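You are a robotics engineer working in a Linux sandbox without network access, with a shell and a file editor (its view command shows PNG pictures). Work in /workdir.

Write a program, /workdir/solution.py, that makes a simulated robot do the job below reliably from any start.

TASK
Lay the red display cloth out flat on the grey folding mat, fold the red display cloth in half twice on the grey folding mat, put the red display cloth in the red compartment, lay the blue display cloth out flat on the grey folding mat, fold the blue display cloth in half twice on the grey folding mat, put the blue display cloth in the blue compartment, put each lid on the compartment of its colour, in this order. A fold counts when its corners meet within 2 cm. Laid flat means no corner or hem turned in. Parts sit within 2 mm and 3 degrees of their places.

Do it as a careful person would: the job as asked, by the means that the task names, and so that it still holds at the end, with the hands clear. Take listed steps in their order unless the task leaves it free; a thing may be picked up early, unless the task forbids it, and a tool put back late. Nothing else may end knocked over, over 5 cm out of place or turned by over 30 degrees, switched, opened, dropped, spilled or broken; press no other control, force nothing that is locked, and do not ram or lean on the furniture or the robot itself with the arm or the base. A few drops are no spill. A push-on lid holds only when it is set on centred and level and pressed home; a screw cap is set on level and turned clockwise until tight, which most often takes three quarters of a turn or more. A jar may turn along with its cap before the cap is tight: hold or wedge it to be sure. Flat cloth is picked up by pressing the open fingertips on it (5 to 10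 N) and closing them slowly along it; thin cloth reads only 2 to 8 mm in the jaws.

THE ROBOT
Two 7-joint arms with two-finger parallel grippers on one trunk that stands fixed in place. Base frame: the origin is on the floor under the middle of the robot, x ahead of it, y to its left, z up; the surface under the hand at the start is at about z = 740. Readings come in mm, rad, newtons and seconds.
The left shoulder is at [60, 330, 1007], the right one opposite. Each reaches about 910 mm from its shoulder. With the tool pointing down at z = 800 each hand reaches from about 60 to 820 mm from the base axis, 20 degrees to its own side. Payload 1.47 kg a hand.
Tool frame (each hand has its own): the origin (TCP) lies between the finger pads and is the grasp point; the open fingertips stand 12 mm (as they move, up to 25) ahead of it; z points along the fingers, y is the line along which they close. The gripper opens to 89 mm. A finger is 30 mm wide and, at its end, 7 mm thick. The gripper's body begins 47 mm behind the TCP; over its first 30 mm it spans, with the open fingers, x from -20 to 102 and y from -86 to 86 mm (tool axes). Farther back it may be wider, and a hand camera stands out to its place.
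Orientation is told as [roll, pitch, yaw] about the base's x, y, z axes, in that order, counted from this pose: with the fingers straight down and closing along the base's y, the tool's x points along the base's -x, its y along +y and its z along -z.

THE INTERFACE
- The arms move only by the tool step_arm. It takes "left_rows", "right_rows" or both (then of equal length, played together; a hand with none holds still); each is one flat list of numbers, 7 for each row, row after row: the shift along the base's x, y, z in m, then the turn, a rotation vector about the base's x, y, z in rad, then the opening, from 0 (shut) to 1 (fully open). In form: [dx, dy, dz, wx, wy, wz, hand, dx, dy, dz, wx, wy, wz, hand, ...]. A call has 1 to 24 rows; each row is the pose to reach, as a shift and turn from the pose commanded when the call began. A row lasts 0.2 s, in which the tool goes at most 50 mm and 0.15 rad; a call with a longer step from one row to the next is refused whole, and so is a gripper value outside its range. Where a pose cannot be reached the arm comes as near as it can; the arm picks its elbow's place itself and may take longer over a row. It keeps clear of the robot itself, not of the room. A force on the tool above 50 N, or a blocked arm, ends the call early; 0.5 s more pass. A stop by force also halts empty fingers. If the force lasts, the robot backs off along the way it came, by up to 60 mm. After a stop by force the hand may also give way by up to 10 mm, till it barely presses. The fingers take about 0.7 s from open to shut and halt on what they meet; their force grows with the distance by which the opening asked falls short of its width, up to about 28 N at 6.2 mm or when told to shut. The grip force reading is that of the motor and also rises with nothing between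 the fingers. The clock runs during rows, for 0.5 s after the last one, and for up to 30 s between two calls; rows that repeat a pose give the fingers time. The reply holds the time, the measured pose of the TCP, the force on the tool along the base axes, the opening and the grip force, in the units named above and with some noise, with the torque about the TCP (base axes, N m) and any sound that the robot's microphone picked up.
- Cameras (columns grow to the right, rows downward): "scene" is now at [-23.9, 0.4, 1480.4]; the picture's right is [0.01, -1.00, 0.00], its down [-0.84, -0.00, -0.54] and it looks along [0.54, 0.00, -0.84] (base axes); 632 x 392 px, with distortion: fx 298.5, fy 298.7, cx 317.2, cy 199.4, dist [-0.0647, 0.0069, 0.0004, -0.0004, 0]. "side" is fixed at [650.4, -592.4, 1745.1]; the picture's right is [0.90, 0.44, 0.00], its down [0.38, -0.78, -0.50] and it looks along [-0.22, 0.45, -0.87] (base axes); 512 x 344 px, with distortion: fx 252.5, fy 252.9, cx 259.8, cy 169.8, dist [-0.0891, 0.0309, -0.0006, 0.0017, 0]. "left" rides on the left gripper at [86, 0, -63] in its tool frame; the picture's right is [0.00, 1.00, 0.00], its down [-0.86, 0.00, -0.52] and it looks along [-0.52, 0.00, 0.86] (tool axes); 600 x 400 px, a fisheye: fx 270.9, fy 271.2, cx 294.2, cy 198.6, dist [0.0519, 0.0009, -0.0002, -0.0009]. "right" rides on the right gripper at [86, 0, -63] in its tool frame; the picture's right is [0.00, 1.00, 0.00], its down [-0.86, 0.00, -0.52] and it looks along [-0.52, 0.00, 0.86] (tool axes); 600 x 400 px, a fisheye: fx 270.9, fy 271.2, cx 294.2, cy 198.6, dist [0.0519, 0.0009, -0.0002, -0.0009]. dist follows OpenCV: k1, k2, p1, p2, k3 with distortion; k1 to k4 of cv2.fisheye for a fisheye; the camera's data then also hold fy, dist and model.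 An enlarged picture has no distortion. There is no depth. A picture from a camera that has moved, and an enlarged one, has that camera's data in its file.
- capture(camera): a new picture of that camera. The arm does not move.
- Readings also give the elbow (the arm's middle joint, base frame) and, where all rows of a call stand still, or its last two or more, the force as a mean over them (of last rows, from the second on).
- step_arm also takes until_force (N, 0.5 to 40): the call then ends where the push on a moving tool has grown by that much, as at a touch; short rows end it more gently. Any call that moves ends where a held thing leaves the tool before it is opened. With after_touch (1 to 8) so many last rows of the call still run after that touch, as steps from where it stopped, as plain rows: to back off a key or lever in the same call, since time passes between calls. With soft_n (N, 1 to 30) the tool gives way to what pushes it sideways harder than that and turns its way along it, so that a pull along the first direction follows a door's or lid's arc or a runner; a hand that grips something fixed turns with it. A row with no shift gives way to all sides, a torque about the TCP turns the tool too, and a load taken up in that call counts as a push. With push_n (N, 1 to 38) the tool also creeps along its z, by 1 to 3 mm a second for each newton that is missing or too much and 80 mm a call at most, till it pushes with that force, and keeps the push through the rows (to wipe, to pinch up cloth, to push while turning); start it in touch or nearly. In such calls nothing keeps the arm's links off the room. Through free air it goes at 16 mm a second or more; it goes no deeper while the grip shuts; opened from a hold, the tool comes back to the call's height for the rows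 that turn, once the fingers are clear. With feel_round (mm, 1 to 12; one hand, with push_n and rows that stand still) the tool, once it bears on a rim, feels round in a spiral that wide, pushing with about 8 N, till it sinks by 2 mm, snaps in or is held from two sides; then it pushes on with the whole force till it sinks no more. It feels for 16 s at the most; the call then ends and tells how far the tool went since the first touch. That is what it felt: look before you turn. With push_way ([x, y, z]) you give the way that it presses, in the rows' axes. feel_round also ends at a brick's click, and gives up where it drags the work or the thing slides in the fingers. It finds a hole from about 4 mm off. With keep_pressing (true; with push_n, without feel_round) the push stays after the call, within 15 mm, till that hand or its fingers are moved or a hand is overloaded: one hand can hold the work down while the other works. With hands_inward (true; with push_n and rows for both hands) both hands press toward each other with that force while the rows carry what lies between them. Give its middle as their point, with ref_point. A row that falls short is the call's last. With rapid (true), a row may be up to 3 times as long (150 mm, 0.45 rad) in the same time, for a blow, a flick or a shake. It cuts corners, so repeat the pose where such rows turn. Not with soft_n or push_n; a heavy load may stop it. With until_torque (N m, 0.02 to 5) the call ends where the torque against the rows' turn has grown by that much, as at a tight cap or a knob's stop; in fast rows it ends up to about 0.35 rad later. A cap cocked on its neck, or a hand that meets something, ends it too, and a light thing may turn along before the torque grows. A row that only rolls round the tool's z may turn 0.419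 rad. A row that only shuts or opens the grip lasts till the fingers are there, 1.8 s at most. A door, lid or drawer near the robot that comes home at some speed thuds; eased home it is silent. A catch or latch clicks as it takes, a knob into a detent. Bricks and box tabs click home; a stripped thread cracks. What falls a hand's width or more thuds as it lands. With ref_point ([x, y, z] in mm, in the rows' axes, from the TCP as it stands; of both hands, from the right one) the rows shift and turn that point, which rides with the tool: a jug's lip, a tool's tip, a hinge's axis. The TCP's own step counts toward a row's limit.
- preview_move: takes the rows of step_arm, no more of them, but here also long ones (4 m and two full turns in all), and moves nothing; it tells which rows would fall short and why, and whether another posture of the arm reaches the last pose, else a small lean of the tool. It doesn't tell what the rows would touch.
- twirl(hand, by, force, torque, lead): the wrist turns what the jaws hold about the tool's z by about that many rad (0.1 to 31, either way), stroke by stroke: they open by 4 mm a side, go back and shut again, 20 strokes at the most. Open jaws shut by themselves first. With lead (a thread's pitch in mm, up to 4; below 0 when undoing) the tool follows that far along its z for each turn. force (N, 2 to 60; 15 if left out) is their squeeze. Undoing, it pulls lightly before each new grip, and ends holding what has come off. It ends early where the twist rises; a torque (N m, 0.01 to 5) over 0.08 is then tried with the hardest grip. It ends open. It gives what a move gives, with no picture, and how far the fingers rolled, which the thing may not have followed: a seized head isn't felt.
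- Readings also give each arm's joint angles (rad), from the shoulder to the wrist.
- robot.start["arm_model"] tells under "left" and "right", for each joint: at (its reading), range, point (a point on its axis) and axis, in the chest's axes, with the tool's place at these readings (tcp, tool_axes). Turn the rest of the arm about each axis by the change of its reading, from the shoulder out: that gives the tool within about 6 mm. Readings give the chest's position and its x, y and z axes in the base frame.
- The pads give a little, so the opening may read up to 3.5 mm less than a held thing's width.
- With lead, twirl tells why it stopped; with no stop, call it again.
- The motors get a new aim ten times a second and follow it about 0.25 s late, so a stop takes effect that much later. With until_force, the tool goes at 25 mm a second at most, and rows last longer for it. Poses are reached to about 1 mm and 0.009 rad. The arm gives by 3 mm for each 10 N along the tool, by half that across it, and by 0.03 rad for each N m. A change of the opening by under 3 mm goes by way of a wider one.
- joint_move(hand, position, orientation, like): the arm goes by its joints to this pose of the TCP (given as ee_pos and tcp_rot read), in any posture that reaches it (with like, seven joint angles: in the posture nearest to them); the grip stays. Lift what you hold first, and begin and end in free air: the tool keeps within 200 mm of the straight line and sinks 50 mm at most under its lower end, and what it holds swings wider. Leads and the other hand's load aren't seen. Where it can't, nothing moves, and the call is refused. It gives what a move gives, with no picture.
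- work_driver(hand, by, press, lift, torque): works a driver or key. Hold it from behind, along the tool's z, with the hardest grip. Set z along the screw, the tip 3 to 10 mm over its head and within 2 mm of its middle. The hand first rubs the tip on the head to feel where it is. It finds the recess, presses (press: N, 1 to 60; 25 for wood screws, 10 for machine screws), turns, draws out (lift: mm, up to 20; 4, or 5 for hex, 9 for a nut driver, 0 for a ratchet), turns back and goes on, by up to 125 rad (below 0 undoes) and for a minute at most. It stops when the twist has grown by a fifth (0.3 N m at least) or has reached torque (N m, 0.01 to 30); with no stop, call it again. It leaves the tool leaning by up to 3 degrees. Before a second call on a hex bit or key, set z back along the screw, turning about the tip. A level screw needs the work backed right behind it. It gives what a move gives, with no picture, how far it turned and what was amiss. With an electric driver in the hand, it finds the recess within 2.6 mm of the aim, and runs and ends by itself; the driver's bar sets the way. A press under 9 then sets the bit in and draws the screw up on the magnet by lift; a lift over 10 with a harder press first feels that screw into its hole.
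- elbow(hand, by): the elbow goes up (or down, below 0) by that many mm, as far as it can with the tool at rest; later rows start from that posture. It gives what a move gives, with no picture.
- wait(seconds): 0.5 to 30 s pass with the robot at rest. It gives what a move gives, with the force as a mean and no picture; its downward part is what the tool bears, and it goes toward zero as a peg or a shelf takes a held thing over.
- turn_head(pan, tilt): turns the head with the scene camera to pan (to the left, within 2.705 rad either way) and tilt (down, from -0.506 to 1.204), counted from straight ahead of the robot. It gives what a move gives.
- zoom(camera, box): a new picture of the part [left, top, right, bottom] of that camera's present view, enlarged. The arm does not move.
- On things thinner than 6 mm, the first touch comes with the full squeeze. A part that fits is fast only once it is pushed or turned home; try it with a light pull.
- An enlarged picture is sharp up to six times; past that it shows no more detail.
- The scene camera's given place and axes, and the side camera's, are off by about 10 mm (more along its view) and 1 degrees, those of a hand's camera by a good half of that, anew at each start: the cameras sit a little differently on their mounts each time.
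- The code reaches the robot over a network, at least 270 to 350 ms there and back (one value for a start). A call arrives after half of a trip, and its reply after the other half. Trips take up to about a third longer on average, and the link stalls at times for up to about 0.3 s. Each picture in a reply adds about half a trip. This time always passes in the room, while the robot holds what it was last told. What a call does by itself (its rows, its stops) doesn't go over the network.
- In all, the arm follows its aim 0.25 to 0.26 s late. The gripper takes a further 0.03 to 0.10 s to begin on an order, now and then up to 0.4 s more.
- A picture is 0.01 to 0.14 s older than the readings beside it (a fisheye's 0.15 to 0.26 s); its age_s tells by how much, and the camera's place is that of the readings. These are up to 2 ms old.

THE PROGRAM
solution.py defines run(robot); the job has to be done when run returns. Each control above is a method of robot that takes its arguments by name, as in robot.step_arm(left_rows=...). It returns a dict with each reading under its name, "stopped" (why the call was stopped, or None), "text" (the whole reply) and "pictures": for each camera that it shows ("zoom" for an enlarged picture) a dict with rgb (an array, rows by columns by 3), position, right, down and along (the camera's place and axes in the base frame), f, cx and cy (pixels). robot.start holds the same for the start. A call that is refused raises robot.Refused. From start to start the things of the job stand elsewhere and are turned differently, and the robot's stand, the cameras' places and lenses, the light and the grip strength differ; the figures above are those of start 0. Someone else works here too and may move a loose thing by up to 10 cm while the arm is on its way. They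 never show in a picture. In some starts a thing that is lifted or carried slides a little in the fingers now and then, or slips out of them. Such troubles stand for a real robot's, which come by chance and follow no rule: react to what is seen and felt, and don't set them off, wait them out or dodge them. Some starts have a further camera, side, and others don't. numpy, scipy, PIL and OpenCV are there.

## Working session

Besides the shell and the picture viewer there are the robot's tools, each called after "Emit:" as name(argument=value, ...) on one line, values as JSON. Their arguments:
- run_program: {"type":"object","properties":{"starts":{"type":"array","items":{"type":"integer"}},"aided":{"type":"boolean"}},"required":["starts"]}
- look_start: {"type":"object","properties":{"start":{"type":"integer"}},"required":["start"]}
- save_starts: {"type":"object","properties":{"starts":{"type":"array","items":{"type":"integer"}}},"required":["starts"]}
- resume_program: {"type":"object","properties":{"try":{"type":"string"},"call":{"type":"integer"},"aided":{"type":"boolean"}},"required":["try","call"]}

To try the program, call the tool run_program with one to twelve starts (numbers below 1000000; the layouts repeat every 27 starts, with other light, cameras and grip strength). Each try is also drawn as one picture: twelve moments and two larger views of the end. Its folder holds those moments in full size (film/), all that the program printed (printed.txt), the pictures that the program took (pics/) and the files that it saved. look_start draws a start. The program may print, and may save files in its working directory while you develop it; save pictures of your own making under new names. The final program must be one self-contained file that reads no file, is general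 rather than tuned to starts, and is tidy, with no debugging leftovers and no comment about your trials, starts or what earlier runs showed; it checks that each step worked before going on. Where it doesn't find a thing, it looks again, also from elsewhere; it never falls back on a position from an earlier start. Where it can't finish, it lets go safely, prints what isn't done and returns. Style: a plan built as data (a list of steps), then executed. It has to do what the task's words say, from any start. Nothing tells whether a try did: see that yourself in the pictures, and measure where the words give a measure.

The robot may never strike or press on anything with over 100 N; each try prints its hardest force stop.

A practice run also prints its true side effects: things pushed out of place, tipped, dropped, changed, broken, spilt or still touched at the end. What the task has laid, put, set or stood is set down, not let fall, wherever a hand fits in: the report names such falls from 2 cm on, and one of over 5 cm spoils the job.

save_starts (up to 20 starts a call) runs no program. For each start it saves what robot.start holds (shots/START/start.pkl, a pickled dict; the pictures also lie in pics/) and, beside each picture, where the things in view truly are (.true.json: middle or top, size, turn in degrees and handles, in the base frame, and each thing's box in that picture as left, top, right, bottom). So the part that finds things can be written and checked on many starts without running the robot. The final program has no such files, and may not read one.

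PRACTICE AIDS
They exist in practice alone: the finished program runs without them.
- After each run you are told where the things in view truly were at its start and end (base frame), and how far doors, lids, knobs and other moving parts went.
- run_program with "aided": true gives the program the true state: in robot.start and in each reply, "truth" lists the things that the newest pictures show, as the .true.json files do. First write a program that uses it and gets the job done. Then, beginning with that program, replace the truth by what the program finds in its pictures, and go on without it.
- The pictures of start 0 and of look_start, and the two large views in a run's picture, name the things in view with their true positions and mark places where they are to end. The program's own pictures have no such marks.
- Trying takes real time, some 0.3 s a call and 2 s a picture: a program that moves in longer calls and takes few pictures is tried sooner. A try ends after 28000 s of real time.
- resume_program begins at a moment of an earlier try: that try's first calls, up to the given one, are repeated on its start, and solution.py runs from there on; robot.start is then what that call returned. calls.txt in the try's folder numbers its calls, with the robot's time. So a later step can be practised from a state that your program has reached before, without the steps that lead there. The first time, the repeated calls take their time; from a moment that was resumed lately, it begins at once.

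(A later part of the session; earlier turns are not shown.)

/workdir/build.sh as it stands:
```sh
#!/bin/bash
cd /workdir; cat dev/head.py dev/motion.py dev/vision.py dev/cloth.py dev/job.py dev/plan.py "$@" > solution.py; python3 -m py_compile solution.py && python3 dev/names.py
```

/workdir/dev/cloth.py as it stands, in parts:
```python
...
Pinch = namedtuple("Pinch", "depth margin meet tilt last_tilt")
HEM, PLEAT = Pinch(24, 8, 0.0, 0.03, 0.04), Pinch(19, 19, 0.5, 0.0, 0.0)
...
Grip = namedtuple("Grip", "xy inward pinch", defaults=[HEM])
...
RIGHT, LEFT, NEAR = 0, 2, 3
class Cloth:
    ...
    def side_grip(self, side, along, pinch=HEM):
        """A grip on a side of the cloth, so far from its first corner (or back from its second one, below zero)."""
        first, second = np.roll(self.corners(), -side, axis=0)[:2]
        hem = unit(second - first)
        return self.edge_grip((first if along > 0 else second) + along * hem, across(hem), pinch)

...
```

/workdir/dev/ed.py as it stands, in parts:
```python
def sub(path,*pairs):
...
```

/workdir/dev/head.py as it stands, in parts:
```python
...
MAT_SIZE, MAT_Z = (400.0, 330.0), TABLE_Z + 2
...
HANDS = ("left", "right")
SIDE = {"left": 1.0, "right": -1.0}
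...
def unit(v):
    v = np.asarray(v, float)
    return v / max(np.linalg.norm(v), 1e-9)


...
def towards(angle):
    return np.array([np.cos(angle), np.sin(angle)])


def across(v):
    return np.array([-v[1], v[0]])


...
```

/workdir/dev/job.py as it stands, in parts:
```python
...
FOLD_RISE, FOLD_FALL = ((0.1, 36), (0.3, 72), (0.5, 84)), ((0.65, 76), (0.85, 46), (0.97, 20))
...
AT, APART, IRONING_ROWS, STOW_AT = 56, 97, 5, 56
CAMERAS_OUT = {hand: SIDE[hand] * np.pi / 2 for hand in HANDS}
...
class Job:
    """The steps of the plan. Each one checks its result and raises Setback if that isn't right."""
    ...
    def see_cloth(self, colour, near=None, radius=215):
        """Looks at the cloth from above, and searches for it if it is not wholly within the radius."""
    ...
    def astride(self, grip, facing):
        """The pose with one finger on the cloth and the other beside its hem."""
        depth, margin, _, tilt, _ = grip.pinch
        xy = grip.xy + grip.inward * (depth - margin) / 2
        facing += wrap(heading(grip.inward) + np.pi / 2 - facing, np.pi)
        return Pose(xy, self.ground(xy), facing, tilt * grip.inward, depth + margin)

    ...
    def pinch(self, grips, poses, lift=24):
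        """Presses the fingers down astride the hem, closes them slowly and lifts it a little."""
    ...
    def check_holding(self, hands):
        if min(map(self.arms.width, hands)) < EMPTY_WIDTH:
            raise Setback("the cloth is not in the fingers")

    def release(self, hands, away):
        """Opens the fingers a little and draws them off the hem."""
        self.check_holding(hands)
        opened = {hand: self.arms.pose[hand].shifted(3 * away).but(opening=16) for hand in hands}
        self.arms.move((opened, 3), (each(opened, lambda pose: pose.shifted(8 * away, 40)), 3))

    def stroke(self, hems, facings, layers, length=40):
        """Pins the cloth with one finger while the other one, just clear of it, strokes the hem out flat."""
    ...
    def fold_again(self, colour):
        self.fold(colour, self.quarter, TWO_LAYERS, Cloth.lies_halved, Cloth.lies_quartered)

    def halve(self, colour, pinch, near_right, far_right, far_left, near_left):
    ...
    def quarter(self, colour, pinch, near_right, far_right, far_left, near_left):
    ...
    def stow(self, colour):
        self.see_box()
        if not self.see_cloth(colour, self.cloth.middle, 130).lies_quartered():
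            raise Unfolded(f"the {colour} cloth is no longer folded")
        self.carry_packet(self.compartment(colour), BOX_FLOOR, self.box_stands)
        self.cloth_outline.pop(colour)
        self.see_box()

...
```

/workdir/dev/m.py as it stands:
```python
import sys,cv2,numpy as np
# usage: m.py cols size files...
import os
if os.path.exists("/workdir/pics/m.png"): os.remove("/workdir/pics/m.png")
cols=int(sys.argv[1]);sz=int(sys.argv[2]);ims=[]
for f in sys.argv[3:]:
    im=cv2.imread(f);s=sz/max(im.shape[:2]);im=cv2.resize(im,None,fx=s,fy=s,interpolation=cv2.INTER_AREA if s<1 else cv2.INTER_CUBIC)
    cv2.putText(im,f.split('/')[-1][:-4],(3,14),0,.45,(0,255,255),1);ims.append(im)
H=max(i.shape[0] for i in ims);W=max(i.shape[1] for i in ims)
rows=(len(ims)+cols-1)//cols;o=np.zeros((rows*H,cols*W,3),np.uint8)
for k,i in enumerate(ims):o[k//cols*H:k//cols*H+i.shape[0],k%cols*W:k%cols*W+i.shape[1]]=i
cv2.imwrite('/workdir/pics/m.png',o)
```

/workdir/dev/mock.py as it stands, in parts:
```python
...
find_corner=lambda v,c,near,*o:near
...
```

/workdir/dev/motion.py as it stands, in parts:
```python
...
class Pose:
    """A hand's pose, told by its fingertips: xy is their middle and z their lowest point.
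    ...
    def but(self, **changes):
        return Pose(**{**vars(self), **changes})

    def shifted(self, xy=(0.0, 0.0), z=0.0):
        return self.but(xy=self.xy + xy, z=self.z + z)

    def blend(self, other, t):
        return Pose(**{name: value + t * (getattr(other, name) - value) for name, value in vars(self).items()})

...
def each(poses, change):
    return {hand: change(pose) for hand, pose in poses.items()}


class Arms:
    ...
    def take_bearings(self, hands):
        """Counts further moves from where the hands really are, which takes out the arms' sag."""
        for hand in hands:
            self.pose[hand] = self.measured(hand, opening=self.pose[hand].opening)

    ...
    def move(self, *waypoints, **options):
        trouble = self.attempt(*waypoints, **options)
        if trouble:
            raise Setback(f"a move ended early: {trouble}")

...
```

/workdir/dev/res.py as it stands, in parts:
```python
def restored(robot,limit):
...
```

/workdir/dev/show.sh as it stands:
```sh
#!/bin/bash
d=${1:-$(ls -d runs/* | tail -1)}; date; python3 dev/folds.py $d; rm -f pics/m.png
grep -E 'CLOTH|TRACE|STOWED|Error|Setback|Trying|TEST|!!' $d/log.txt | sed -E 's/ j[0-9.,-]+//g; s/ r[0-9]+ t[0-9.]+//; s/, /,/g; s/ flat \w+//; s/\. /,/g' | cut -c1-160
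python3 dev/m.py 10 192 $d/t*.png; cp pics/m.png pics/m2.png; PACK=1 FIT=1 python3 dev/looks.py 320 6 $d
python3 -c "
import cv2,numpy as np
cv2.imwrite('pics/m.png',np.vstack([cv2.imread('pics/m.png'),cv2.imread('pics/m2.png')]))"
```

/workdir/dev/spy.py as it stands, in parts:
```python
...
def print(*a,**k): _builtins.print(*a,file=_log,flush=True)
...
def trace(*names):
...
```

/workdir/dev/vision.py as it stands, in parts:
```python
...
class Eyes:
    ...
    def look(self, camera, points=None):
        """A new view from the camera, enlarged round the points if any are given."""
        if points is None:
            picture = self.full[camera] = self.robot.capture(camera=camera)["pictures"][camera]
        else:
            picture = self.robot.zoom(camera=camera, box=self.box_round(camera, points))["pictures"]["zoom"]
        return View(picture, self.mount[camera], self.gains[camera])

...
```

View /workdir/pics/m.png

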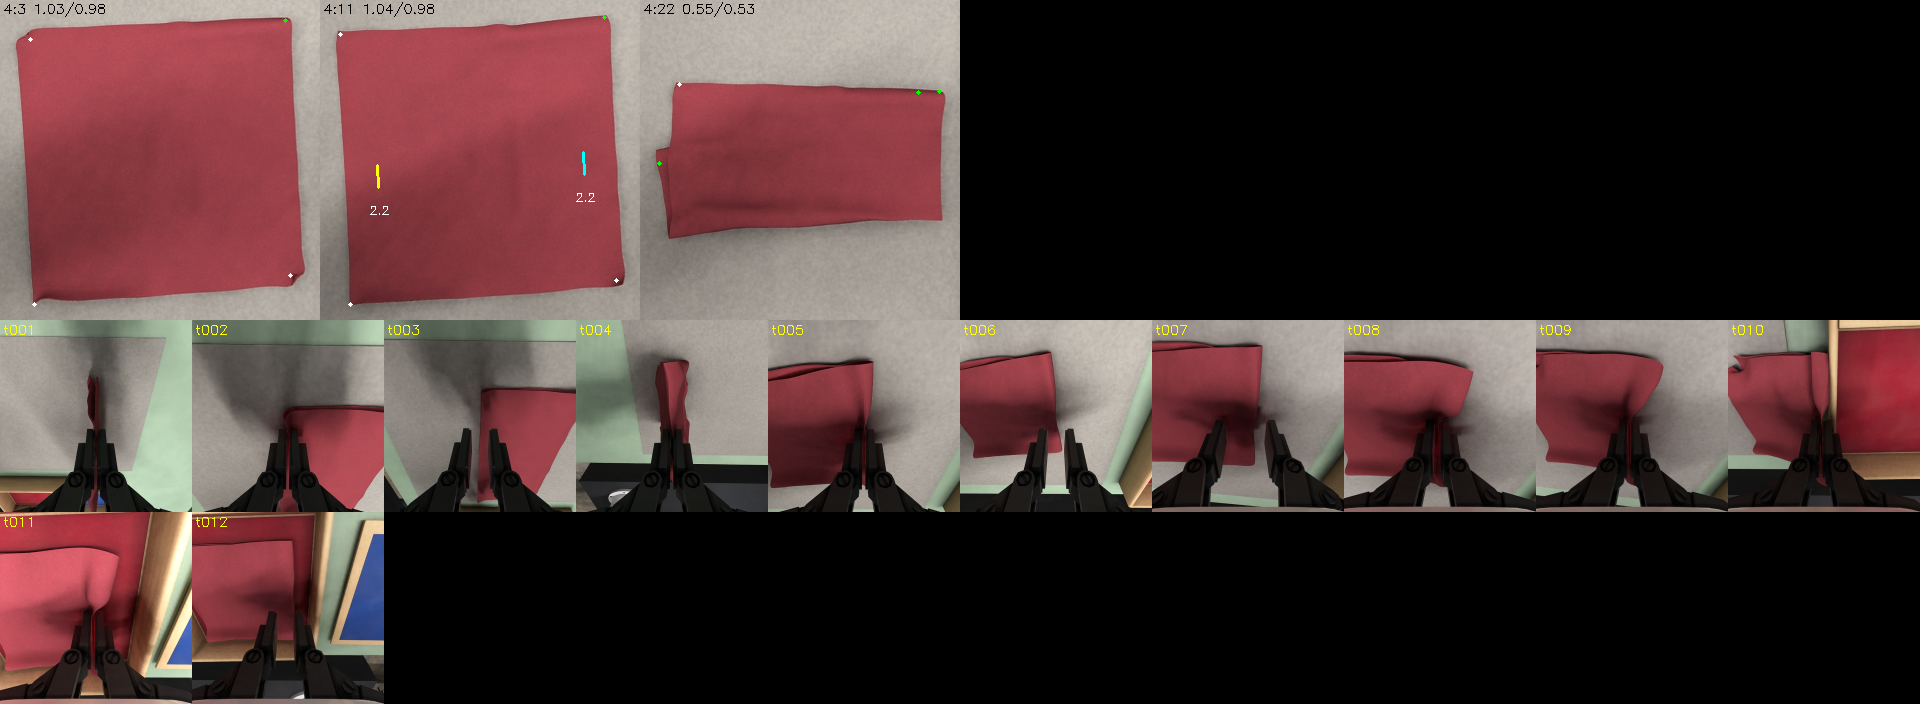

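```bash
cd /workdir; sed -n '/# Folding/,/# Lids/p' dev/job_026.py; sed -n 1,16p dev/cloth_026.py; sed -n '/^def find_cloth/,/^class Lid/p' dev/vision.py | head -90
```

```text
    # Folding

    def fold_over(self, colour, grips, poses, corners, flap, layers):
        """Pinches a hem and carries it in an arc onto the opposite corners, which are measured again on the way.

        corners tells by hand which one it holds and which one it aims at. flap is the length of hem in the fingers.
        """
        arms = self.arms
        self.pinch(grips, poses)
        held = {hand: arms.pose[hand].but(lean=(0, 0)) for hand in poses}
        way = unit(sum(grip.inward for grip in grips.values()))

        beside = {hand: across(way) * ((grips[hand].xy - own) @ across(way)) - flap * way for hand, (own, _) in corners.items()}
        goals = {hand: aim + beside[hand] for hand, (_, aim) in corners.items()}

        def arc(stations):
            return [{hand: pose.but(xy=pose.xy + t * (goals[hand] - pose.xy), z=MAT_Z + z) for hand, pose in held.items()}
                    for t, z in stations]

        arms.move(*arc(FOLD_RISE), speed=150)
        self.check_holding(poses)
        for hand, (_, aim) in corners.items():
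            goals[hand] = find_corner(self.eyes.look(hand), colour, aim - 20 * way, self.cloth.yaw, aim - self.cloth.middle) + beside[hand]
        arms.move(*arc(FOLD_FALL), speed=150)
        arms.take_bearings(poses)
        arms.move(*arc([(1.0, 7 + 1.7 * layers)]), least_rows=2)
        self.release(poses, way)
        self.stroke({hand: Grip(goal + flap * way, -way) for hand, goal in goals.items()}, each(held, lambda pose: pose.facing),
                    layers, flap + 17)

    def fold(self, colour, move, pinch, is_ready, is_folded):
        """Makes the folding move, again if it left the cloth as it was."""
        for extra in (0, 3, 6):
            near = self.cloth.middle
            try:
                move(colour, pinch._replace(depth=pinch.depth + extra, margin=pinch.margin + extra), *self.cloth.corners())
            except Setback as setback:
                print(f"Trying again: {setback}.")
                self.let_go()
            if is_folded(self.see_cloth(colour, near)):
                return
            if not is_ready(self.cloth):
                break
        raise Unfolded(f"the corners of the {colour} cloth do not meet")

    def fold_once(self, colour):
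        self.fold(colour, self.bring_near_hem_far, ONE_LAYER, Cloth.lies_open, Cloth.lies_halved)

    def fold_again(self, colour):
        self.fold(colour, self.bring_left_side_right, TWO_LAYERS, Cloth.lies_halved, Cloth.lies_quartered)

    def bring_near_hem_far(self, colour, pinch, near_right, far_right, far_left, near_left):
        grips = {hand: self.cloth.side_grip(NEAR, SIDE[hand] * ALONG, pinch) for hand in HANDS}
        poses = {hand: self.astride(grip, CAMERAS_OUT[hand]) for hand, grip in grips.items()}
        self.fold_over(colour, grips, poses, {"left": (near_left, far_left), "right": (near_right, far_right)}, pinch.depth - 3, 2)

    def bring_left_side_right(self, colour, pinch, near_right, far_right, far_left, near_left):
        hand = min(HANDS, key=lambda hand: self.arms.range_to(hand, self.cloth.middle))
        grip = self.cloth.side_grip(LEFT, AT, pinch)
        self.fold_over(colour, {hand: grip}, {hand: self.astride(grip, 0)}, {hand: (far_left, far_right)}, pinch.depth, 4)

    # Putting away

    def compartment(self, colour):
        return Spot(*self.box.at(COMPARTMENT_AT[colour]), self.box.yaw)

    def carry_packet(self, goal, floor, check=lambda: True):
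        """Takes the folded cloth by all its layers at the open corner and lays it down, trailing, round the goal."""
        arms, hand, corners = self.arms, "right", self.cloth.corners()
        packet = Spot(*corners.mean(axis=0), self.cloth.yaw)
        grip = (self.cloth.side_grip(RIGHT, -STOW_AT, FOUR_LAYERS) if STOW_AT else
                self.cloth.edge_grip(corners[1], unit(corners[3] - corners[1]), FOUR_LAYERS))
        hold = grip.xy + (grip.pinch.depth - 8) * grip.inward
        length = ((corners - hold) @ grip.inward).max()
        self.pinch({hand: grip}, {hand: self.astride(grip, 0.5)})
        held = arms.pose[hand].but(lean=(0, 0))
        end, back = goal.at(packet.local(hold)), packet.axes @ grip.inward @ goal.axes

        def over(behind, height):
            return {hand: Pose(end + behind * back, floor + height, held.facing + goal.yaw - packet.yaw)}

        arms.move({hand: held.shifted(0.5 * length * grip.inward, 0.6 * length)},
                  {hand: held.shifted(0.8 * length * grip.inward, length + 10)}, over(length + 50, length + 25), speed=120)
        if not check():
            raise Setback("the box has moved")
        self.check_holding([hand])
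        arms.move(over(0.75 * length, length + 5), over(0.4 * length, 0.7 * length), over(0.05 * length, 0.35 * length), over(0, 10), speed=100)
        self.check_holding([hand])
        opened = arms.pose[hand].but(opening=30)
        arms.move(({hand: opened}, 4), ({hand: opened.shifted(-4 * back, 55)}, 3))

    def stow(self, colour):
        self.see_box()
        if not self.see_cloth(colour, self.cloth.middle, 130).lies_quartered():
            raise Unfolded(f"the {colour} cloth is no longer folded")
        self.carry_packet(self.compartment(colour), BOX_FLOOR, self.box_stands)
        self.cloth_outline.pop(colour)
        self.see_box()

    # Lids


# ---------------------------------------------------------------- reading a cloth's shape

# A pinch begins with one finger depth mm in from the grip's point and the other margin mm out from it, the first one
# higher by tilt. They meet at the outer finger (meet 0), which draws the top layer along, or at the inner one (meet 1).
Pinch = namedtuple("Pinch", "depth margin meet tilt last_tilt")
HEM, PLEAT = Pinch(24, 8, 0.0, 0.03, 0.04), Pinch(19, 19, 0.5, 0.0, 0.0)
ONE_LAYER, TWO_LAYERS, FOUR_LAYERS = HEM, Pinch(40, 8, 0.85, 0.035, 0.08), Pinch(52, 6, 0.8, 0.06, 0.08)
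Grip = namedtuple("Grip", "xy inward pinch", defaults=[HEM])
Tip = namedtuple("Tip", "index xy angle bluntness")
RIGHT, LEFT, NEAR = 0, 2, 3


class Cloth:
    """A cloth as seen from above: its outline, anticlockwise with a point for every mm, and the tips on it."""
def find_cloth(view, colour, near, half, grain):
    """The outline of the patch of that colour nearest to the place that lies on the table and is not framed by wood."""
    top = TopView(view, near, half, MAT_Z + 1, grain)
    ground = top.colours.table | top.colours.grey
    outlines = [outline for outline, band in top.patches(colour)
                if top.colours.wood[band].mean() < 0.55 and ground[band].mean() > 0.33]
    return min(outlines, key=lambda outline: distance(outline.mean(axis=0), near), default=None)


def squared_corner(points, yaw, outward):
    """The corner, on the outward side, of the rectangle with that yaw round the points."""
    axes = np.array([axis * np.sign(axis @ outward) for axis in Spot(0, 0, yaw).axes])
    return (points @ axes.T).max(axis=0) @ axes


def find_corner(view, colour, near, yaw, outward):
    """The squared corner of the cloth that lies close to the place."""
    outlines = [outline for outline, _ in TopView(view, near, 45, MAT_Z + 1, 1).patches(colour, 200)]
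    if not outlines:
        raise Setback(f"a corner of the {colour} cloth is not where it was")
    return squared_corner(np.vstack(outlines), yaw, outward)


class Eyes:
    """Takes pictures and knows how each camera really sits."""

    def __init__(self, robot, arms):
        self.robot, self.arms = robot, arms
        self.full = dict(robot.start["pictures"])
        self.mount = {camera: np.zeros(6) for camera in self.full}
        self.gains = {camera: np.ones(3) for camera in self.full}

    def look(self, camera, points=None):
        """A new view from the camera, enlarged round the points if any are given."""
        if points is None:
            picture = self.full[camera] = self.robot.capture(camera=camera)["pictures"][camera]
        else:
            picture = self.robot.zoom(camera=camera, box=self.box_round(camera, points))["pictures"]["zoom"]
        return View(picture, self.mount[camera], self.gains[camera])

    def box_round(self, camera, points):
        picture = dict(self.full[camera])
        if camera in HANDS:
            tcp, turn = self.arms.tool_frame(camera)
            picture.update(zip(("right", "down", "along"), turn.apply(CAMERA_AXES)), position=tcp + turn.apply(CAMERA_AT))
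        pixels = View(picture, self.mount[camera]).pixels(points)
        size = np.array(picture["rgb"].shape[1::-1])
        low = np.clip(pixels.min(axis=0), 0, size - 40)
        return [int(number) for number in (*low, *np.clip(pixels.max(axis=0), low + 40, size))]

    def calibrate(self, pictures, mat):
        """Fits the cameras' mounts and the mat's spot to (camera, picture) pairs. Returns the spot and each share seen."""
        cameras = sorted({camera for camera, _ in pictures})
        spread = np.concatenate([np.repeat([6.0, 0.01], 3) * (1 if camera in HANDS else 2) for camera in cameras])
        numbers = np.concatenate([mat.numbers(), *(self.mount[camera] for camera in cameras)])

        def views(numbers):
            mounts = dict(zip(cameras, numbers[3:].reshape(-1, 6)))
            return [View(picture, mounts[camera]) for camera, picture in pictures]

        def misses(numbers, edges):
            return [seen.misses(Spot(*numbers[:3]), view) for seen, view in zip(edges, views(numbers))]

        for reaches in ((30, 18), (8,), (4,), (3,)):
            edges = [Edges(view, MAT.fit(view, Spot(*numbers[:3]), reaches)[0], MAT, reaches[-1]) for view in views(numbers)]
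            numbers = least_squares(lambda v: np.concatenate([*misses(v, edges), 0.5 * v[3:] / spread]), numbers,
                                    loss="soft_l1", f_scale=reaches[-1] / 6, x_scale=np.r_[5, 5, 0.01, spread], max_nfev=40).x
        mat = Spot(*numbers[:3])
        self.mount.update(zip(cameras, numbers[3:].reshape(-1, 6)))
        for (camera, _), view in zip(pictures, views(numbers)):
            grey = np.median(TopView(view, mat.xy, 140, MAT_Z, 5).colours.rgb.reshape(-1, 3), axis=0) + 1
            self.gains[camera] = grey.mean() / grey
        return mat, [np.sum(np.abs(miss) < 1.5) / seen.tried for miss, seen in zip(misses(numbers, edges), edges)]
```

```bash
cd /workdir/dev; cp job.py job_029.py; python3 - <<'E'
from ed import sub
sub('job',('    def halve(self','    def quarter('),'''    def halve(self, colour, pinch, near_right, far_right, far_left, near_left):
        """Carries the near hem in an arc onto the far corners, which are measured again on the way."""
        arms = self.arms
        grips = {hand: self.cloth.side_grip(NEAR, SIDE[hand] * 15, pinch) for hand in HANDS}
        self.pinch(grips, {hand: self.astride(grip, CAMERAS_OUT[hand]) for hand, grip in grips.items()})
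        held, way, flap = each(arms.pose, lambda pose: pose.but(lean=(0, 0))), grips["left"].inward, pinch.depth - 3
        aims = {"left": far_left, "right": far_right}

        def landing(hand):
            return aims[hand] - SIDE[hand] * 15 * across(way)

        def arc(stations):
            return [{hand: pose.but(xy=pose.xy + t * (landing(hand) - flap * way - pose.xy), z=MAT_Z + z) for hand, pose in held.items()}
                    for t, z in stations]

        arms.move(*arc(FOLD_RISE), speed=150)
        self.check_holding(HANDS)
        for hand, aim in aims.items():
            aims[hand] = find_corner(self.eyes.look(hand), colour, aim - 20 * way, self.cloth.yaw, aim - self.cloth.middle)
        arms.move(*arc(FOLD_FALL), speed=150)
        arms.take_bearings(HANDS)
        arms.move(*arc([(1.0, 10.4)]), least_rows=2)
        self.release(HANDS, way)
        self.stroke({hand: Grip(landing(hand), -way) for hand in HANDS}, CAMERAS_OUT, 2, flap + 17)

''','''        crease = unit(far - near)
''','''        if FLIP: near, far = far, near
        crease = unit(far - near)
''','AT, APART, IRONING_ROWS, STOW_AT = 56, 97, 5, 56','FLIP, IRONING_ROWS, STOW_AT = False, 5, 56')
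sub('cloth','FOUR_LAYERS = PLEAT, PLEAT','FOUR_LAYERS = HEM, PLEAT')
E
cd ..; cat > dev/exp8.py <<'E'
trace('quarter','carry_packet');FLIP=True
def run(robot):
    r,j=restored(robot,700)
    try:
        j.see_cloth('red',j.work.xy);j.fold_again('red');j.stow('red');print('STOWED',r.truth['red display cloth'])
    except BaseException: print(_tb.format_exc())
E
sed -i 's#^python3 dev/m.py 10 192 $d/t\*.png; cp pics/m.png pics/m2.png;#rm -f pics/m2.png; python3 dev/m.py 10 192 $d/t*.png 2>/dev/null \&\& cp pics/m.png pics/m2.png;#; s#np.vstack(\[cv2.imread(.pics/m.png.),cv2.imread(.pics/m2.png.)\])#np.vstack([i for i in(cv2.imread('"'"'pics/m.png'"'"'),cv2.imread('"'"'pics/m2.png'"'"')) if i is not None])#' dev/show.sh; python3 dev/mock.py | tail -1; ./build.sh dev/spy.py dev/res.py dev/exp8.py
```

```text
[ 619. -119.](540, -14) ok 717
```

Emit:
resume_program(try="018_start14", call=82, aided=true)

```text
start 14: the program ran to its end; ended at 332 s after 45 calls; force stops 0; side effects: none; picture: runs/030_start14/film.png
truly, at the start (base frame, mm): red display cloth middle [364.0, 158.0, 758.0], its own corners [[410.0, 174.0, 743.0], [441.0, 124.0, 753.0], [321.0, 41.0, 744.0], [348.0, 232.0, 761.0]], 27% lying open; grey folding mat top [440.0, -114.0, 742.0], turned -90.0 degrees; red compartment top [337.0, -397.0, 746.0], turned -90.0 degrees; blue display cloth middle [606.0, 197.0, 759.0], its own corners [[587.0, 214.0, 742.0], [613.0, 260.0, 742.0], [709.0, 243.0, 743.0], [636.0, 126.0, 741.0]], 22% lying open; blue compartment top [513.0, -397.0, 746.0], turned -90.0 degrees; red box lid middle [589.0, -642.0, 756.0], turned -169.0 degrees; blue box lid middle [351.0, -633.0, 756.0], turned -167.0 degrees; cloth box middle [425.0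, -397.0, 762.0], turned -90.0 degrees
truly, at the end (base frame, mm): red display cloth middle [331.0, -390.0, 750.0], its own corners [[276.0, -320.0, 747.0], [262.0, -343.0, 747.0], [262.0, -348.0, 747.0], [286.0, -323.0, 765.0]], 27% lying open; grey folding mat top [440.0, -114.0, 742.0], turned -90.0 degrees; red compartment top [337.0, -397.0, 746.0], turned -90.0 degrees; blue display cloth middle [606.0, 197.0, 759.0], its own corners [[587.0, 214.0, 742.0], [613.0, 260.0, 742.0], [709.0, 243.0, 743.0], [636.0, 126.0, 741.0]], 22% lying open; blue compartment top [513.0, -397.0, 746.0], turned -90.0 degrees; red box lid middle [589.0, -642.0, 756.0], turned -169.0 degrees; blue box lid middle [351.0, -633.0, 756.0], turned -167.0 degrees; cloth box middle [425.0, -397.0, 762.0], turned -90.0 degrees
```

```bash
cd /workdir; dev/show.sh
```

```text
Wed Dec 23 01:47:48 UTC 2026
14 3:H16,6 14:Q49/46 18:Q49/46 S39/35 top769
   CLOTH red spread 0.52 sides [128,263,128,258.] cut [1,2,3,4.] TRUE 0.51 757.0 [[364,30,743],[386,-224,743],[389,-219,745],[370,27,757]]
   TRACE1 quar r493,-81,19 w37.6 | 364,30,1 386,-224,1 389,-219,3 370,27,15
   TRACE2 quar r497,-84,1 w3.6 | 384,31,1 408,-220,1 410,-215,3 391,28,14
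   TRACE3 quar r493,-84,5 w3.6 | 384,32,1 408,-222,1 411,-217,3 391,30,14
   TRACE4 quar r493,-84,5 w21.8 | 384,32,1 408,-222,1 410,-217,3 391,30,14
   TRACE5 quar r436,-88,6 w21.8 | 351,34,1 365,-222,1 367,-218,3 358,31,14
   TRACE6 quar r436,-89,6 w4.1 | 361,33,1 371,-216,1 372,-213,3 368,30,14
   TRACE7 quar r465,-5,125 w4.1 | 414,27,1 427,-42,1 415,-47,2 417,39,4
   TRACE8 quar r464,-155,10 w4.2 | 428,-13,3 417,-44,1 413,-57,1 437,-18,16
   TRACE9 quar r464,-166,50 w16.4 | 428,-13,3 417,-44,1 413,-57,1 438,-18,17
   CLOTH red spread 0.28 sides [131,129,132,143.] cut [6,6,3,7.] TRUE 0.27 765.0 [[428,-13,745],[417,-44,743],[413,-57,743],[438,-18,759]]
   CLOTH red spread 0.28 sides [131,130,132,143.] cut [6,8,3,6.] TRUE 0.27 765.0 [[428,-13,745],[417,-44,743],[413,-57,743],[438,-18,759]]
   TRACE10 carr r414,-149,22 w38.6 | 428,-13,3 417,-44,1 413,-57,1 438,-18,17
   TRACE11 carr r425,-129,1 w7.0 | 431,-10,1 416,-43,1 413,-57,1 439,-15,14
   TRACE12 carr r424,-124,17 w3.9 | 432,-8,1 416,-43,1 412,-56,1 441,-13,14
   TRACE13 carr r320,-245,42 w3.9 | 292,-141,1 272,-165,1 273,-177,1 301,-143,13
   TRACE14 carr r322,-431,13 w3.9 | 276,-322,5 262,-346,5 262,-351,5 286,-324,22
   TRACE15 carr r321,-435,53 w15.6 | 276,-320,5 262,-343,5 262,-348,5 286,-323,23
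STOWED {'name': 'red display cloth','centre': [331.0,-390.0,750.0],'corners': [[276.0,-320.0,747.0],[275.0,-459.0,755.0],[389.0,-448.0,769.0],[404.0,-326.0,747.
```

View /workdir/pics/m.png

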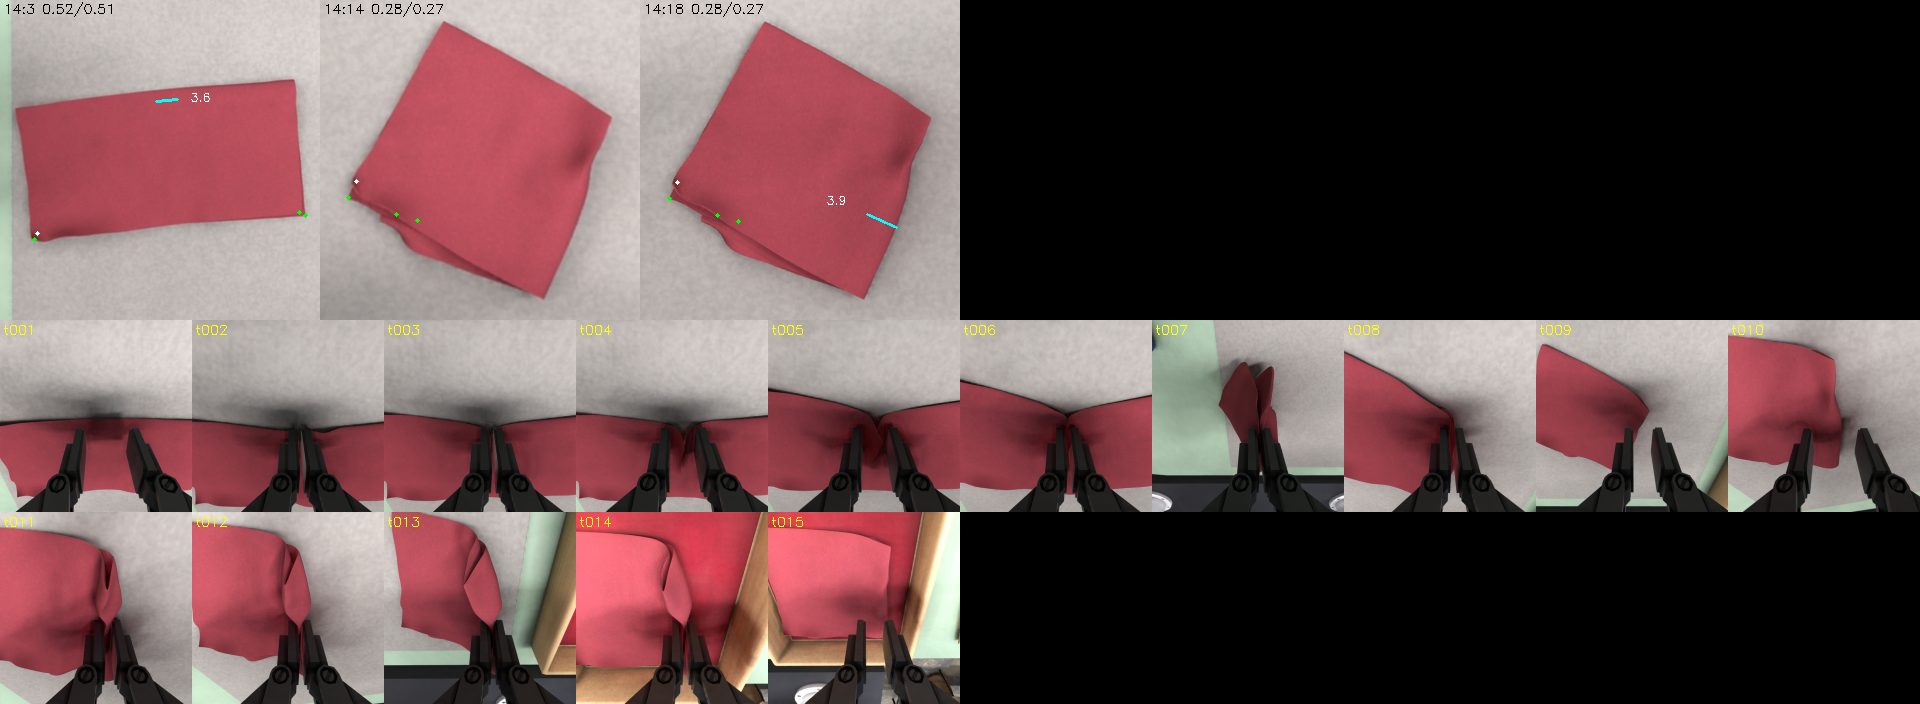

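```bash
cd /workdir; cat > dev/exp8.py <<'E'
trace('quarter');FLIP=True
def quarter(self, colour, pinch, near_right, far_right, far_left, near_left):
    arms=self.arms;hand='right'
    far, near = (near_left + near_right) / 2, (far_left + far_right) / 2
    crease = unit(far - near)
    grip = Grip(near + 14 * crease, across(crease), pinch)
    self.pinch({hand: grip}, {hand: self.astride(grip, 0)})
    phi=0.6;way=towards(-np.pi/2+phi);end=self.work.at((60,-60))
    def at(b,z,lean=0,rock=0): return {hand:Pose(end-b*way,MAT_Z+z,phi,-lean*way+rock*towards(phi))}
    for name,lean,rock,path,speed in (('ramp',0,0,[(260,165),(130,128),(30,45),(0,10)],100),('lean',.6,0,[(260,160),(130,120),(30,45),(0,10)],100),
          ('fast',0,0,[(200,170),(110,120),(30,45),(0,10)],240),('leanfast',.6,0,[(200,165),(110,115),(30,45),(0,10)],240),('rock',0,.4,[(260,165),(130,128),(30,45),(0,10)],200)):
        print('TEST',name)
        arms.move({hand:arms.pose[hand].blend(at(*path[0])[hand],.3 if name!='ramp' else 0).but(z=MAT_Z+175)},at(*path[0],lean,rock),speed=150)
        arms.move(*[at(*p,lean,rock) for p in path[1:]],speed=speed)
    self.release([hand],way)
Job.quarter=quarter
def run(robot):
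    r,j=restored(robot,700)
    try:
        j.see_cloth('red',j.work.xy);j.fold_again('red')
    except BaseException: print(_tb.format_exc())
E
./build.sh dev/spy.py dev/res.py dev/exp8.py
```

```text
(no output)
```

Emit:
resume_program(try="018_start14", call=82, aided=true)

```text
start 14: the program ran to its end; ended at 303 s after 36 calls; force stops 0; side effects: none; picture: runs/031_start14/film.png
truly, at the start (base frame, mm): red display cloth middle [364.0, 158.0, 758.0], its own corners [[410.0, 174.0, 743.0], [441.0, 124.0, 753.0], [321.0, 41.0, 744.0], [348.0, 232.0, 761.0]], 27% lying open; grey folding mat top [440.0, -114.0, 742.0], turned -90.0 degrees; red compartment top [337.0, -397.0, 746.0], turned -90.0 degrees; blue display cloth middle [606.0, 197.0, 759.0], its own corners [[587.0, 214.0, 742.0], [613.0, 260.0, 742.0], [709.0, 243.0, 743.0], [636.0, 126.0, 741.0]], 22% lying open; blue compartment top [513.0, -397.0, 746.0], turned -90.0 degrees; red box lid middle [589.0, -642.0, 756.0], turned -169.0 degrees; blue box lid middle [351.0, -633.0, 756.0], turned -167.0 degrees; cloth box middle [425.0, -397.0, 762.0], turned -90.0 degrees
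truly, at the end (base frame, mm): red display cloth middle [496.0, -117.0, 750.0], its own corners [[453.0, -39.0, 743.0], [451.0, -41.0, 743.0], [441.0, -66.0, 744.0], [436.0, -62.0, 759.0]], 26% lying open; grey folding mat top [440.0, -114.0, 742.0], turned -90.0 degrees; red compartment top [337.0, -397.0, 746.0], turned -90.0 degrees; blue display cloth middle [606.0, 197.0, 759.0], its own corners [[587.0, 214.0, 742.0], [613.0, 260.0, 742.0], [709.0, 243.0, 743.0], [636.0, 126.0, 741.0]], 22% lying open; blue compartment top [513.0, -397.0, 746.0], turned -90.0 degrees; red box lid middle [589.0, -642.0, 756.0], turned -169.0 degrees; blue box lid middle [351.0, -633.0, 756.0], turned -167.0 degrees; cloth box middle [425.0, -397.0, 762.0], turned -90.0 degrees
```

```bash
cd /workdir; dev/show.sh
```

```text
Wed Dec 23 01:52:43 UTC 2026
14 3:H16,6 19:Q33/30
   CLOTH red spread 0.52 sides [128,263,128,258.] cut [1,2,3,4.] TRUE 0.51 757.0 [[364,30,743],[386,-224,743],[389,-219,745],[370,27,757]]
   TRACE1 quar r487,-82,20 w37.6 | 364,30,1 386,-224,1 389,-219,3 370,27,15
   TRACE2 quar r492,-84,1 w3.6 | 383,29,1 402,-216,1 405,-211,3 390,26,14
   TRACE3 quar r488,-86,18 w3.6 | 383,30,1 404,-222,1 406,-217,3 391,28,14
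TEST ramp
   TRACE4 quar r389,44,164 w3.6 | 346,51,9 356,32,5 362,17,23 325,32,32
   TRACE5 quar r535,-170,9 w3.6 | 433,-58,1 427,-67,2 428,-90,1 415,-84,10
TEST lean
   TRACE6 quar r388,43,157 w3.6 | 355,62,1 353,46,1 346,31,14 329,54,22
   TRACE7 quar r536,-169,7 w3.6 | 428,-54,1 422,-63,2 420,-90,3 413,-83,10
TEST fast
   TRACE8 quar r424,-5,168 w3.0 | 405,-5,3 398,-7,4 394,-31,18 375,-9,23
   TRACE9 quar r536,-172,8 w3.3 | 435,-54,1 434,-58,1 428,-86,2 418,-81,12
TEST leanfast
   TRACE10 quar r422,-3,163 w3.1 | 407,20,3 406,6,1 383,0,15 370,20,26
   TRACE11 quar r534,-169,10 w3.1 | 436,-42,1 434,-45,2 423,-74,2 416,-74,11
TEST rock
   TRACE12 quar r389,44,162 w3.1 | 396,72,3 391,71,3 376,56,11 365,71,16
   TRACE13 quar r535,-172,7 w3.1 | 453,-39,1 451,-42,1 441,-66,2 436,-62,17
   TRACE14 quar r541,-179,48 w15.5 | 453,-39,1 451,-41,1 441,-66,2 436,-62,17
   CLOTH red spread 0.28 sides [129,136,134,144.] cut [11, 7, 4,17.] TRUE 0.26 766.0 [[453,-39,743],[451,-41,743],[441,-66,744],[436,-62,759]]
```

View /workdir/pics/m.png

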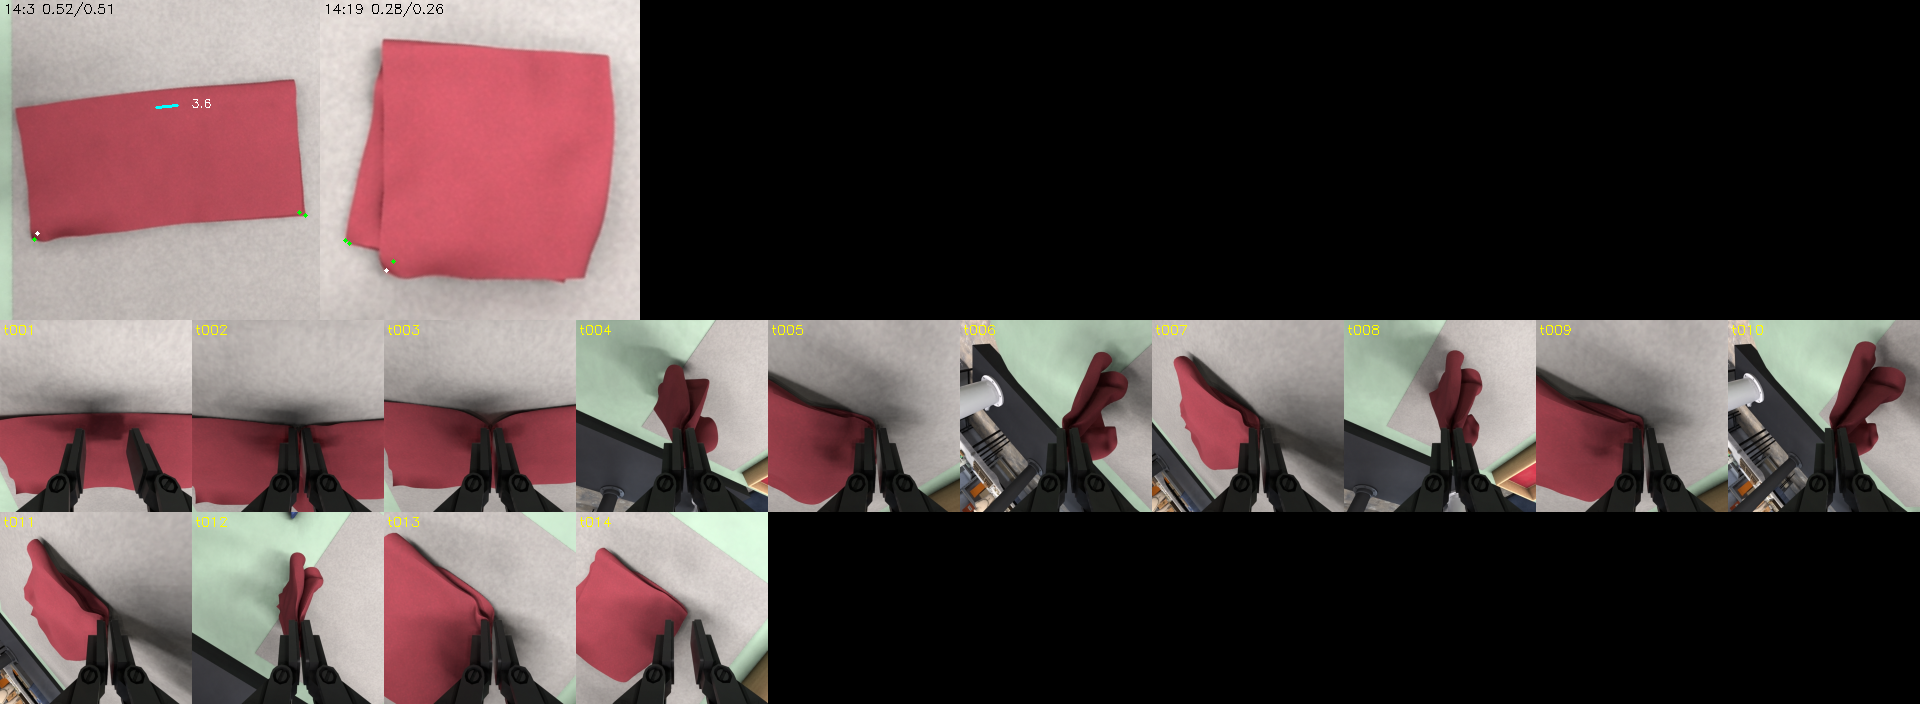

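```bash
cd /workdir; cat > dev/exp8.py <<'E'
trace('quarter');FLIP=True
def quarter(self, colour, pinch, near_right, far_right, far_left, near_left):
    arms=self.arms;hand='right'
    far, near = (near_left + near_right) / 2, (far_left + far_right) / 2
    crease = unit(far - near)
    grip = Grip(near + 20 * crease, across(crease), pinch)
    self.pinch({hand: grip}, {hand: self.astride(grip, 0)},lift=8)
    loose=arms.pose[hand].but(opening=26)
    arms.move(({hand:loose},3),({hand:loose.shifted(z=28)},2))
    grip = Grip(near + 62 * crease, across(crease), Pinch(13,13,.5,0,0))
    pose=self.astride(grip, 0)
    old=arms.travel;arms.travel=lambda g:arms.move({hand:pose.shifted(z=26)},least_rows=3)
    self.pinch({hand: grip}, {hand: pose});arms.travel=old
    phi=0.;way=towards(-np.pi/2+phi);end=self.work.at((0,-70))
    def at(b,z,lean=0,rock=0): return {hand:Pose(end-b*way,MAT_Z+z,phi,-lean*way+rock*towards(phi))}
    for name,lean,rock,path,speed in (('ramp',0,0,[(210,128),(110,100),(30,42),(0,10)],160),
          ('fast',0,0,[(170,130),(100,95),(30,42),(0,10)],240),('leanfast',.5,0,[(190,125),(100,90),(30,42),(0,10)],240)):
        print('TEST',name)
        arms.move({hand:arms.pose[hand].blend(at(*path[0])[hand],.3 if name!='ramp' else 0).but(z=MAT_Z+135)},at(*path[0],lean,rock),speed=150)
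        arms.move(*[at(*p,lean,rock) for p in path[1:]],speed=speed)
    self.release([hand],way)
Job.quarter=quarter
def run(robot):
    r,j=restored(robot,700)
    try:
        j.see_cloth('red',j.work.xy);j.fold_again('red');j.stow('red');print('STOWED',r.truth['red display cloth'])
    except BaseException: print(_tb.format_exc())
E
./build.sh dev/spy.py dev/res.py dev/exp8.py
```

```text
(no output)
```

Emit:
resume_program(try="018_start14", call=82, aided=true)

```text
start 14: the program ran to its end; ended at 290 s after 36 calls; force stops 0; side effects: none; picture: runs/032_start14/film.png
truly, at the start (base frame, mm): red display cloth middle [364.0, 158.0, 758.0], its own corners [[410.0, 174.0, 743.0], [441.0, 124.0, 753.0], [321.0, 41.0, 744.0], [348.0, 232.0, 761.0]], 27% lying open; grey folding mat top [440.0, -114.0, 742.0], turned -90.0 degrees; red compartment top [337.0, -397.0, 746.0], turned -90.0 degrees; blue display cloth middle [606.0, 197.0, 759.0], its own corners [[587.0, 214.0, 742.0], [613.0, 260.0, 742.0], [709.0, 243.0, 743.0], [636.0, 126.0, 741.0]], 22% lying open; blue compartment top [513.0, -397.0, 746.0], turned -90.0 degrees; red box lid middle [589.0, -642.0, 756.0], turned -169.0 degrees; blue box lid middle [351.0, -633.0, 756.0], turned -167.0 degrees; cloth box middle [425.0, -397.0, 762.0], turned -90.0 degrees
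truly, at the end (base frame, mm): red display cloth middle [482.0, -106.0, 753.0], its own corners [[486.0, -1.0, 743.0], [495.0, -126.0, 743.0], [413.0, -77.0, 744.0], [418.0, -79.0, 757.0]], 30% lying open; grey folding mat top [440.0, -114.0, 742.0], turned -90.0 degrees; red compartment top [337.0, -397.0, 746.0], turned -90.0 degrees; blue display cloth middle [606.0, 197.0, 759.0], its own corners [[587.0, 214.0, 742.0], [613.0, 260.0, 742.0], [709.0, 243.0, 743.0], [636.0, 126.0, 741.0]], 22% lying open; blue compartment top [513.0, -397.0, 746.0], turned -90.0 degrees; red box lid middle [589.0, -642.0, 756.0], turned -169.0 degrees; blue box lid middle [351.0, -633.0, 756.0], turned -167.0 degrees; cloth box middle [425.0, -397.0, 762.0], turned -90.0 degrees
```

```bash
cd /workdir; dev/show.sh
```

```text
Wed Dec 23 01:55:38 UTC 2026
14 3:H16,6 .
   CLOTH red spread 0.52 sides [128,263,128,258.] cut [1,2,3,4.] TRUE 0.51 757.0 [[364,30,743],[386,-224,743],[389,-219,745],[370,27,757]]
   TRACE1 quar r480,-82,19 w37.6 | 364,30,1 386,-224,1 389,-219,3 370,27,15
   TRACE2 quar r486,-86,1 w2.8 | 385,32,1 403,-219,1 406,-213,3 393,28,14
   TRACE3 quar r482,-86,2 w2.7 | 385,34,1 403,-220,1 406,-214,3 393,30,14
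   TRACE4 quar r482,-86,29 w26.2 | 383,35,1 403,-220,1 405,-216,3 391,32,14
   TRACE5 quar r439,-90,25 w26.2 | 383,35,1 403,-220,1 405,-216,3 391,32,14
   TRACE6 quar r443,-87,1 w2.1 | 382,34,1 402,-213,1 403,-206,3 391,22,15
   TRACE7 quar r439,-89,19 w2.1 | 383,34,1 403,-217,1 403,-209,3 386,18,15
TEST ramp
   TRACE8 quar r476,31,128 w2.1 | 423,30,1 474,-88,3 420,6,17 444,49,12
   TRACE9 quar r476,-179,9 w2.1 | 498,25,12 477,-111,1 407,-82,4 420,-73,15
TEST fast
   TRACE10 quar r476,-9,128 w2.1 | 499,2,1 496,-132,3 421,-41,19 454,-2,11
   TRACE11 quar r476,-180,9 w2.1 | 502,2,1 498,-135,1 425,-122,1 432,-69,18
TEST leanfast
   TRACE12 quar r475,10,123 w2.1 | 499,-4,1 490,-109,2 417,-11,17 447,27,13
   TRACE13 quar r475,-181,10 w2.1 | 486,-1,1 495,-126,1 413,-77,2 418,-79,15
   TRACE14 quar r474,-190,50 w15.6 | 486,-1,1 495,-126,1 413,-77,2 418,-79,15
   CLOTH red spread 0.31 sides [102,159,103,209.] cut [16,20, 3, 2.] TRUE 0.3 784.0 [[486,-1,743],[495,-126,743],[413,-77,744],[418,-79,757]]
   see_cloth('red',j.work.xy);j.fold_again('red');j.stow('red');print('STOWED',r.truth['red display cloth'])
```

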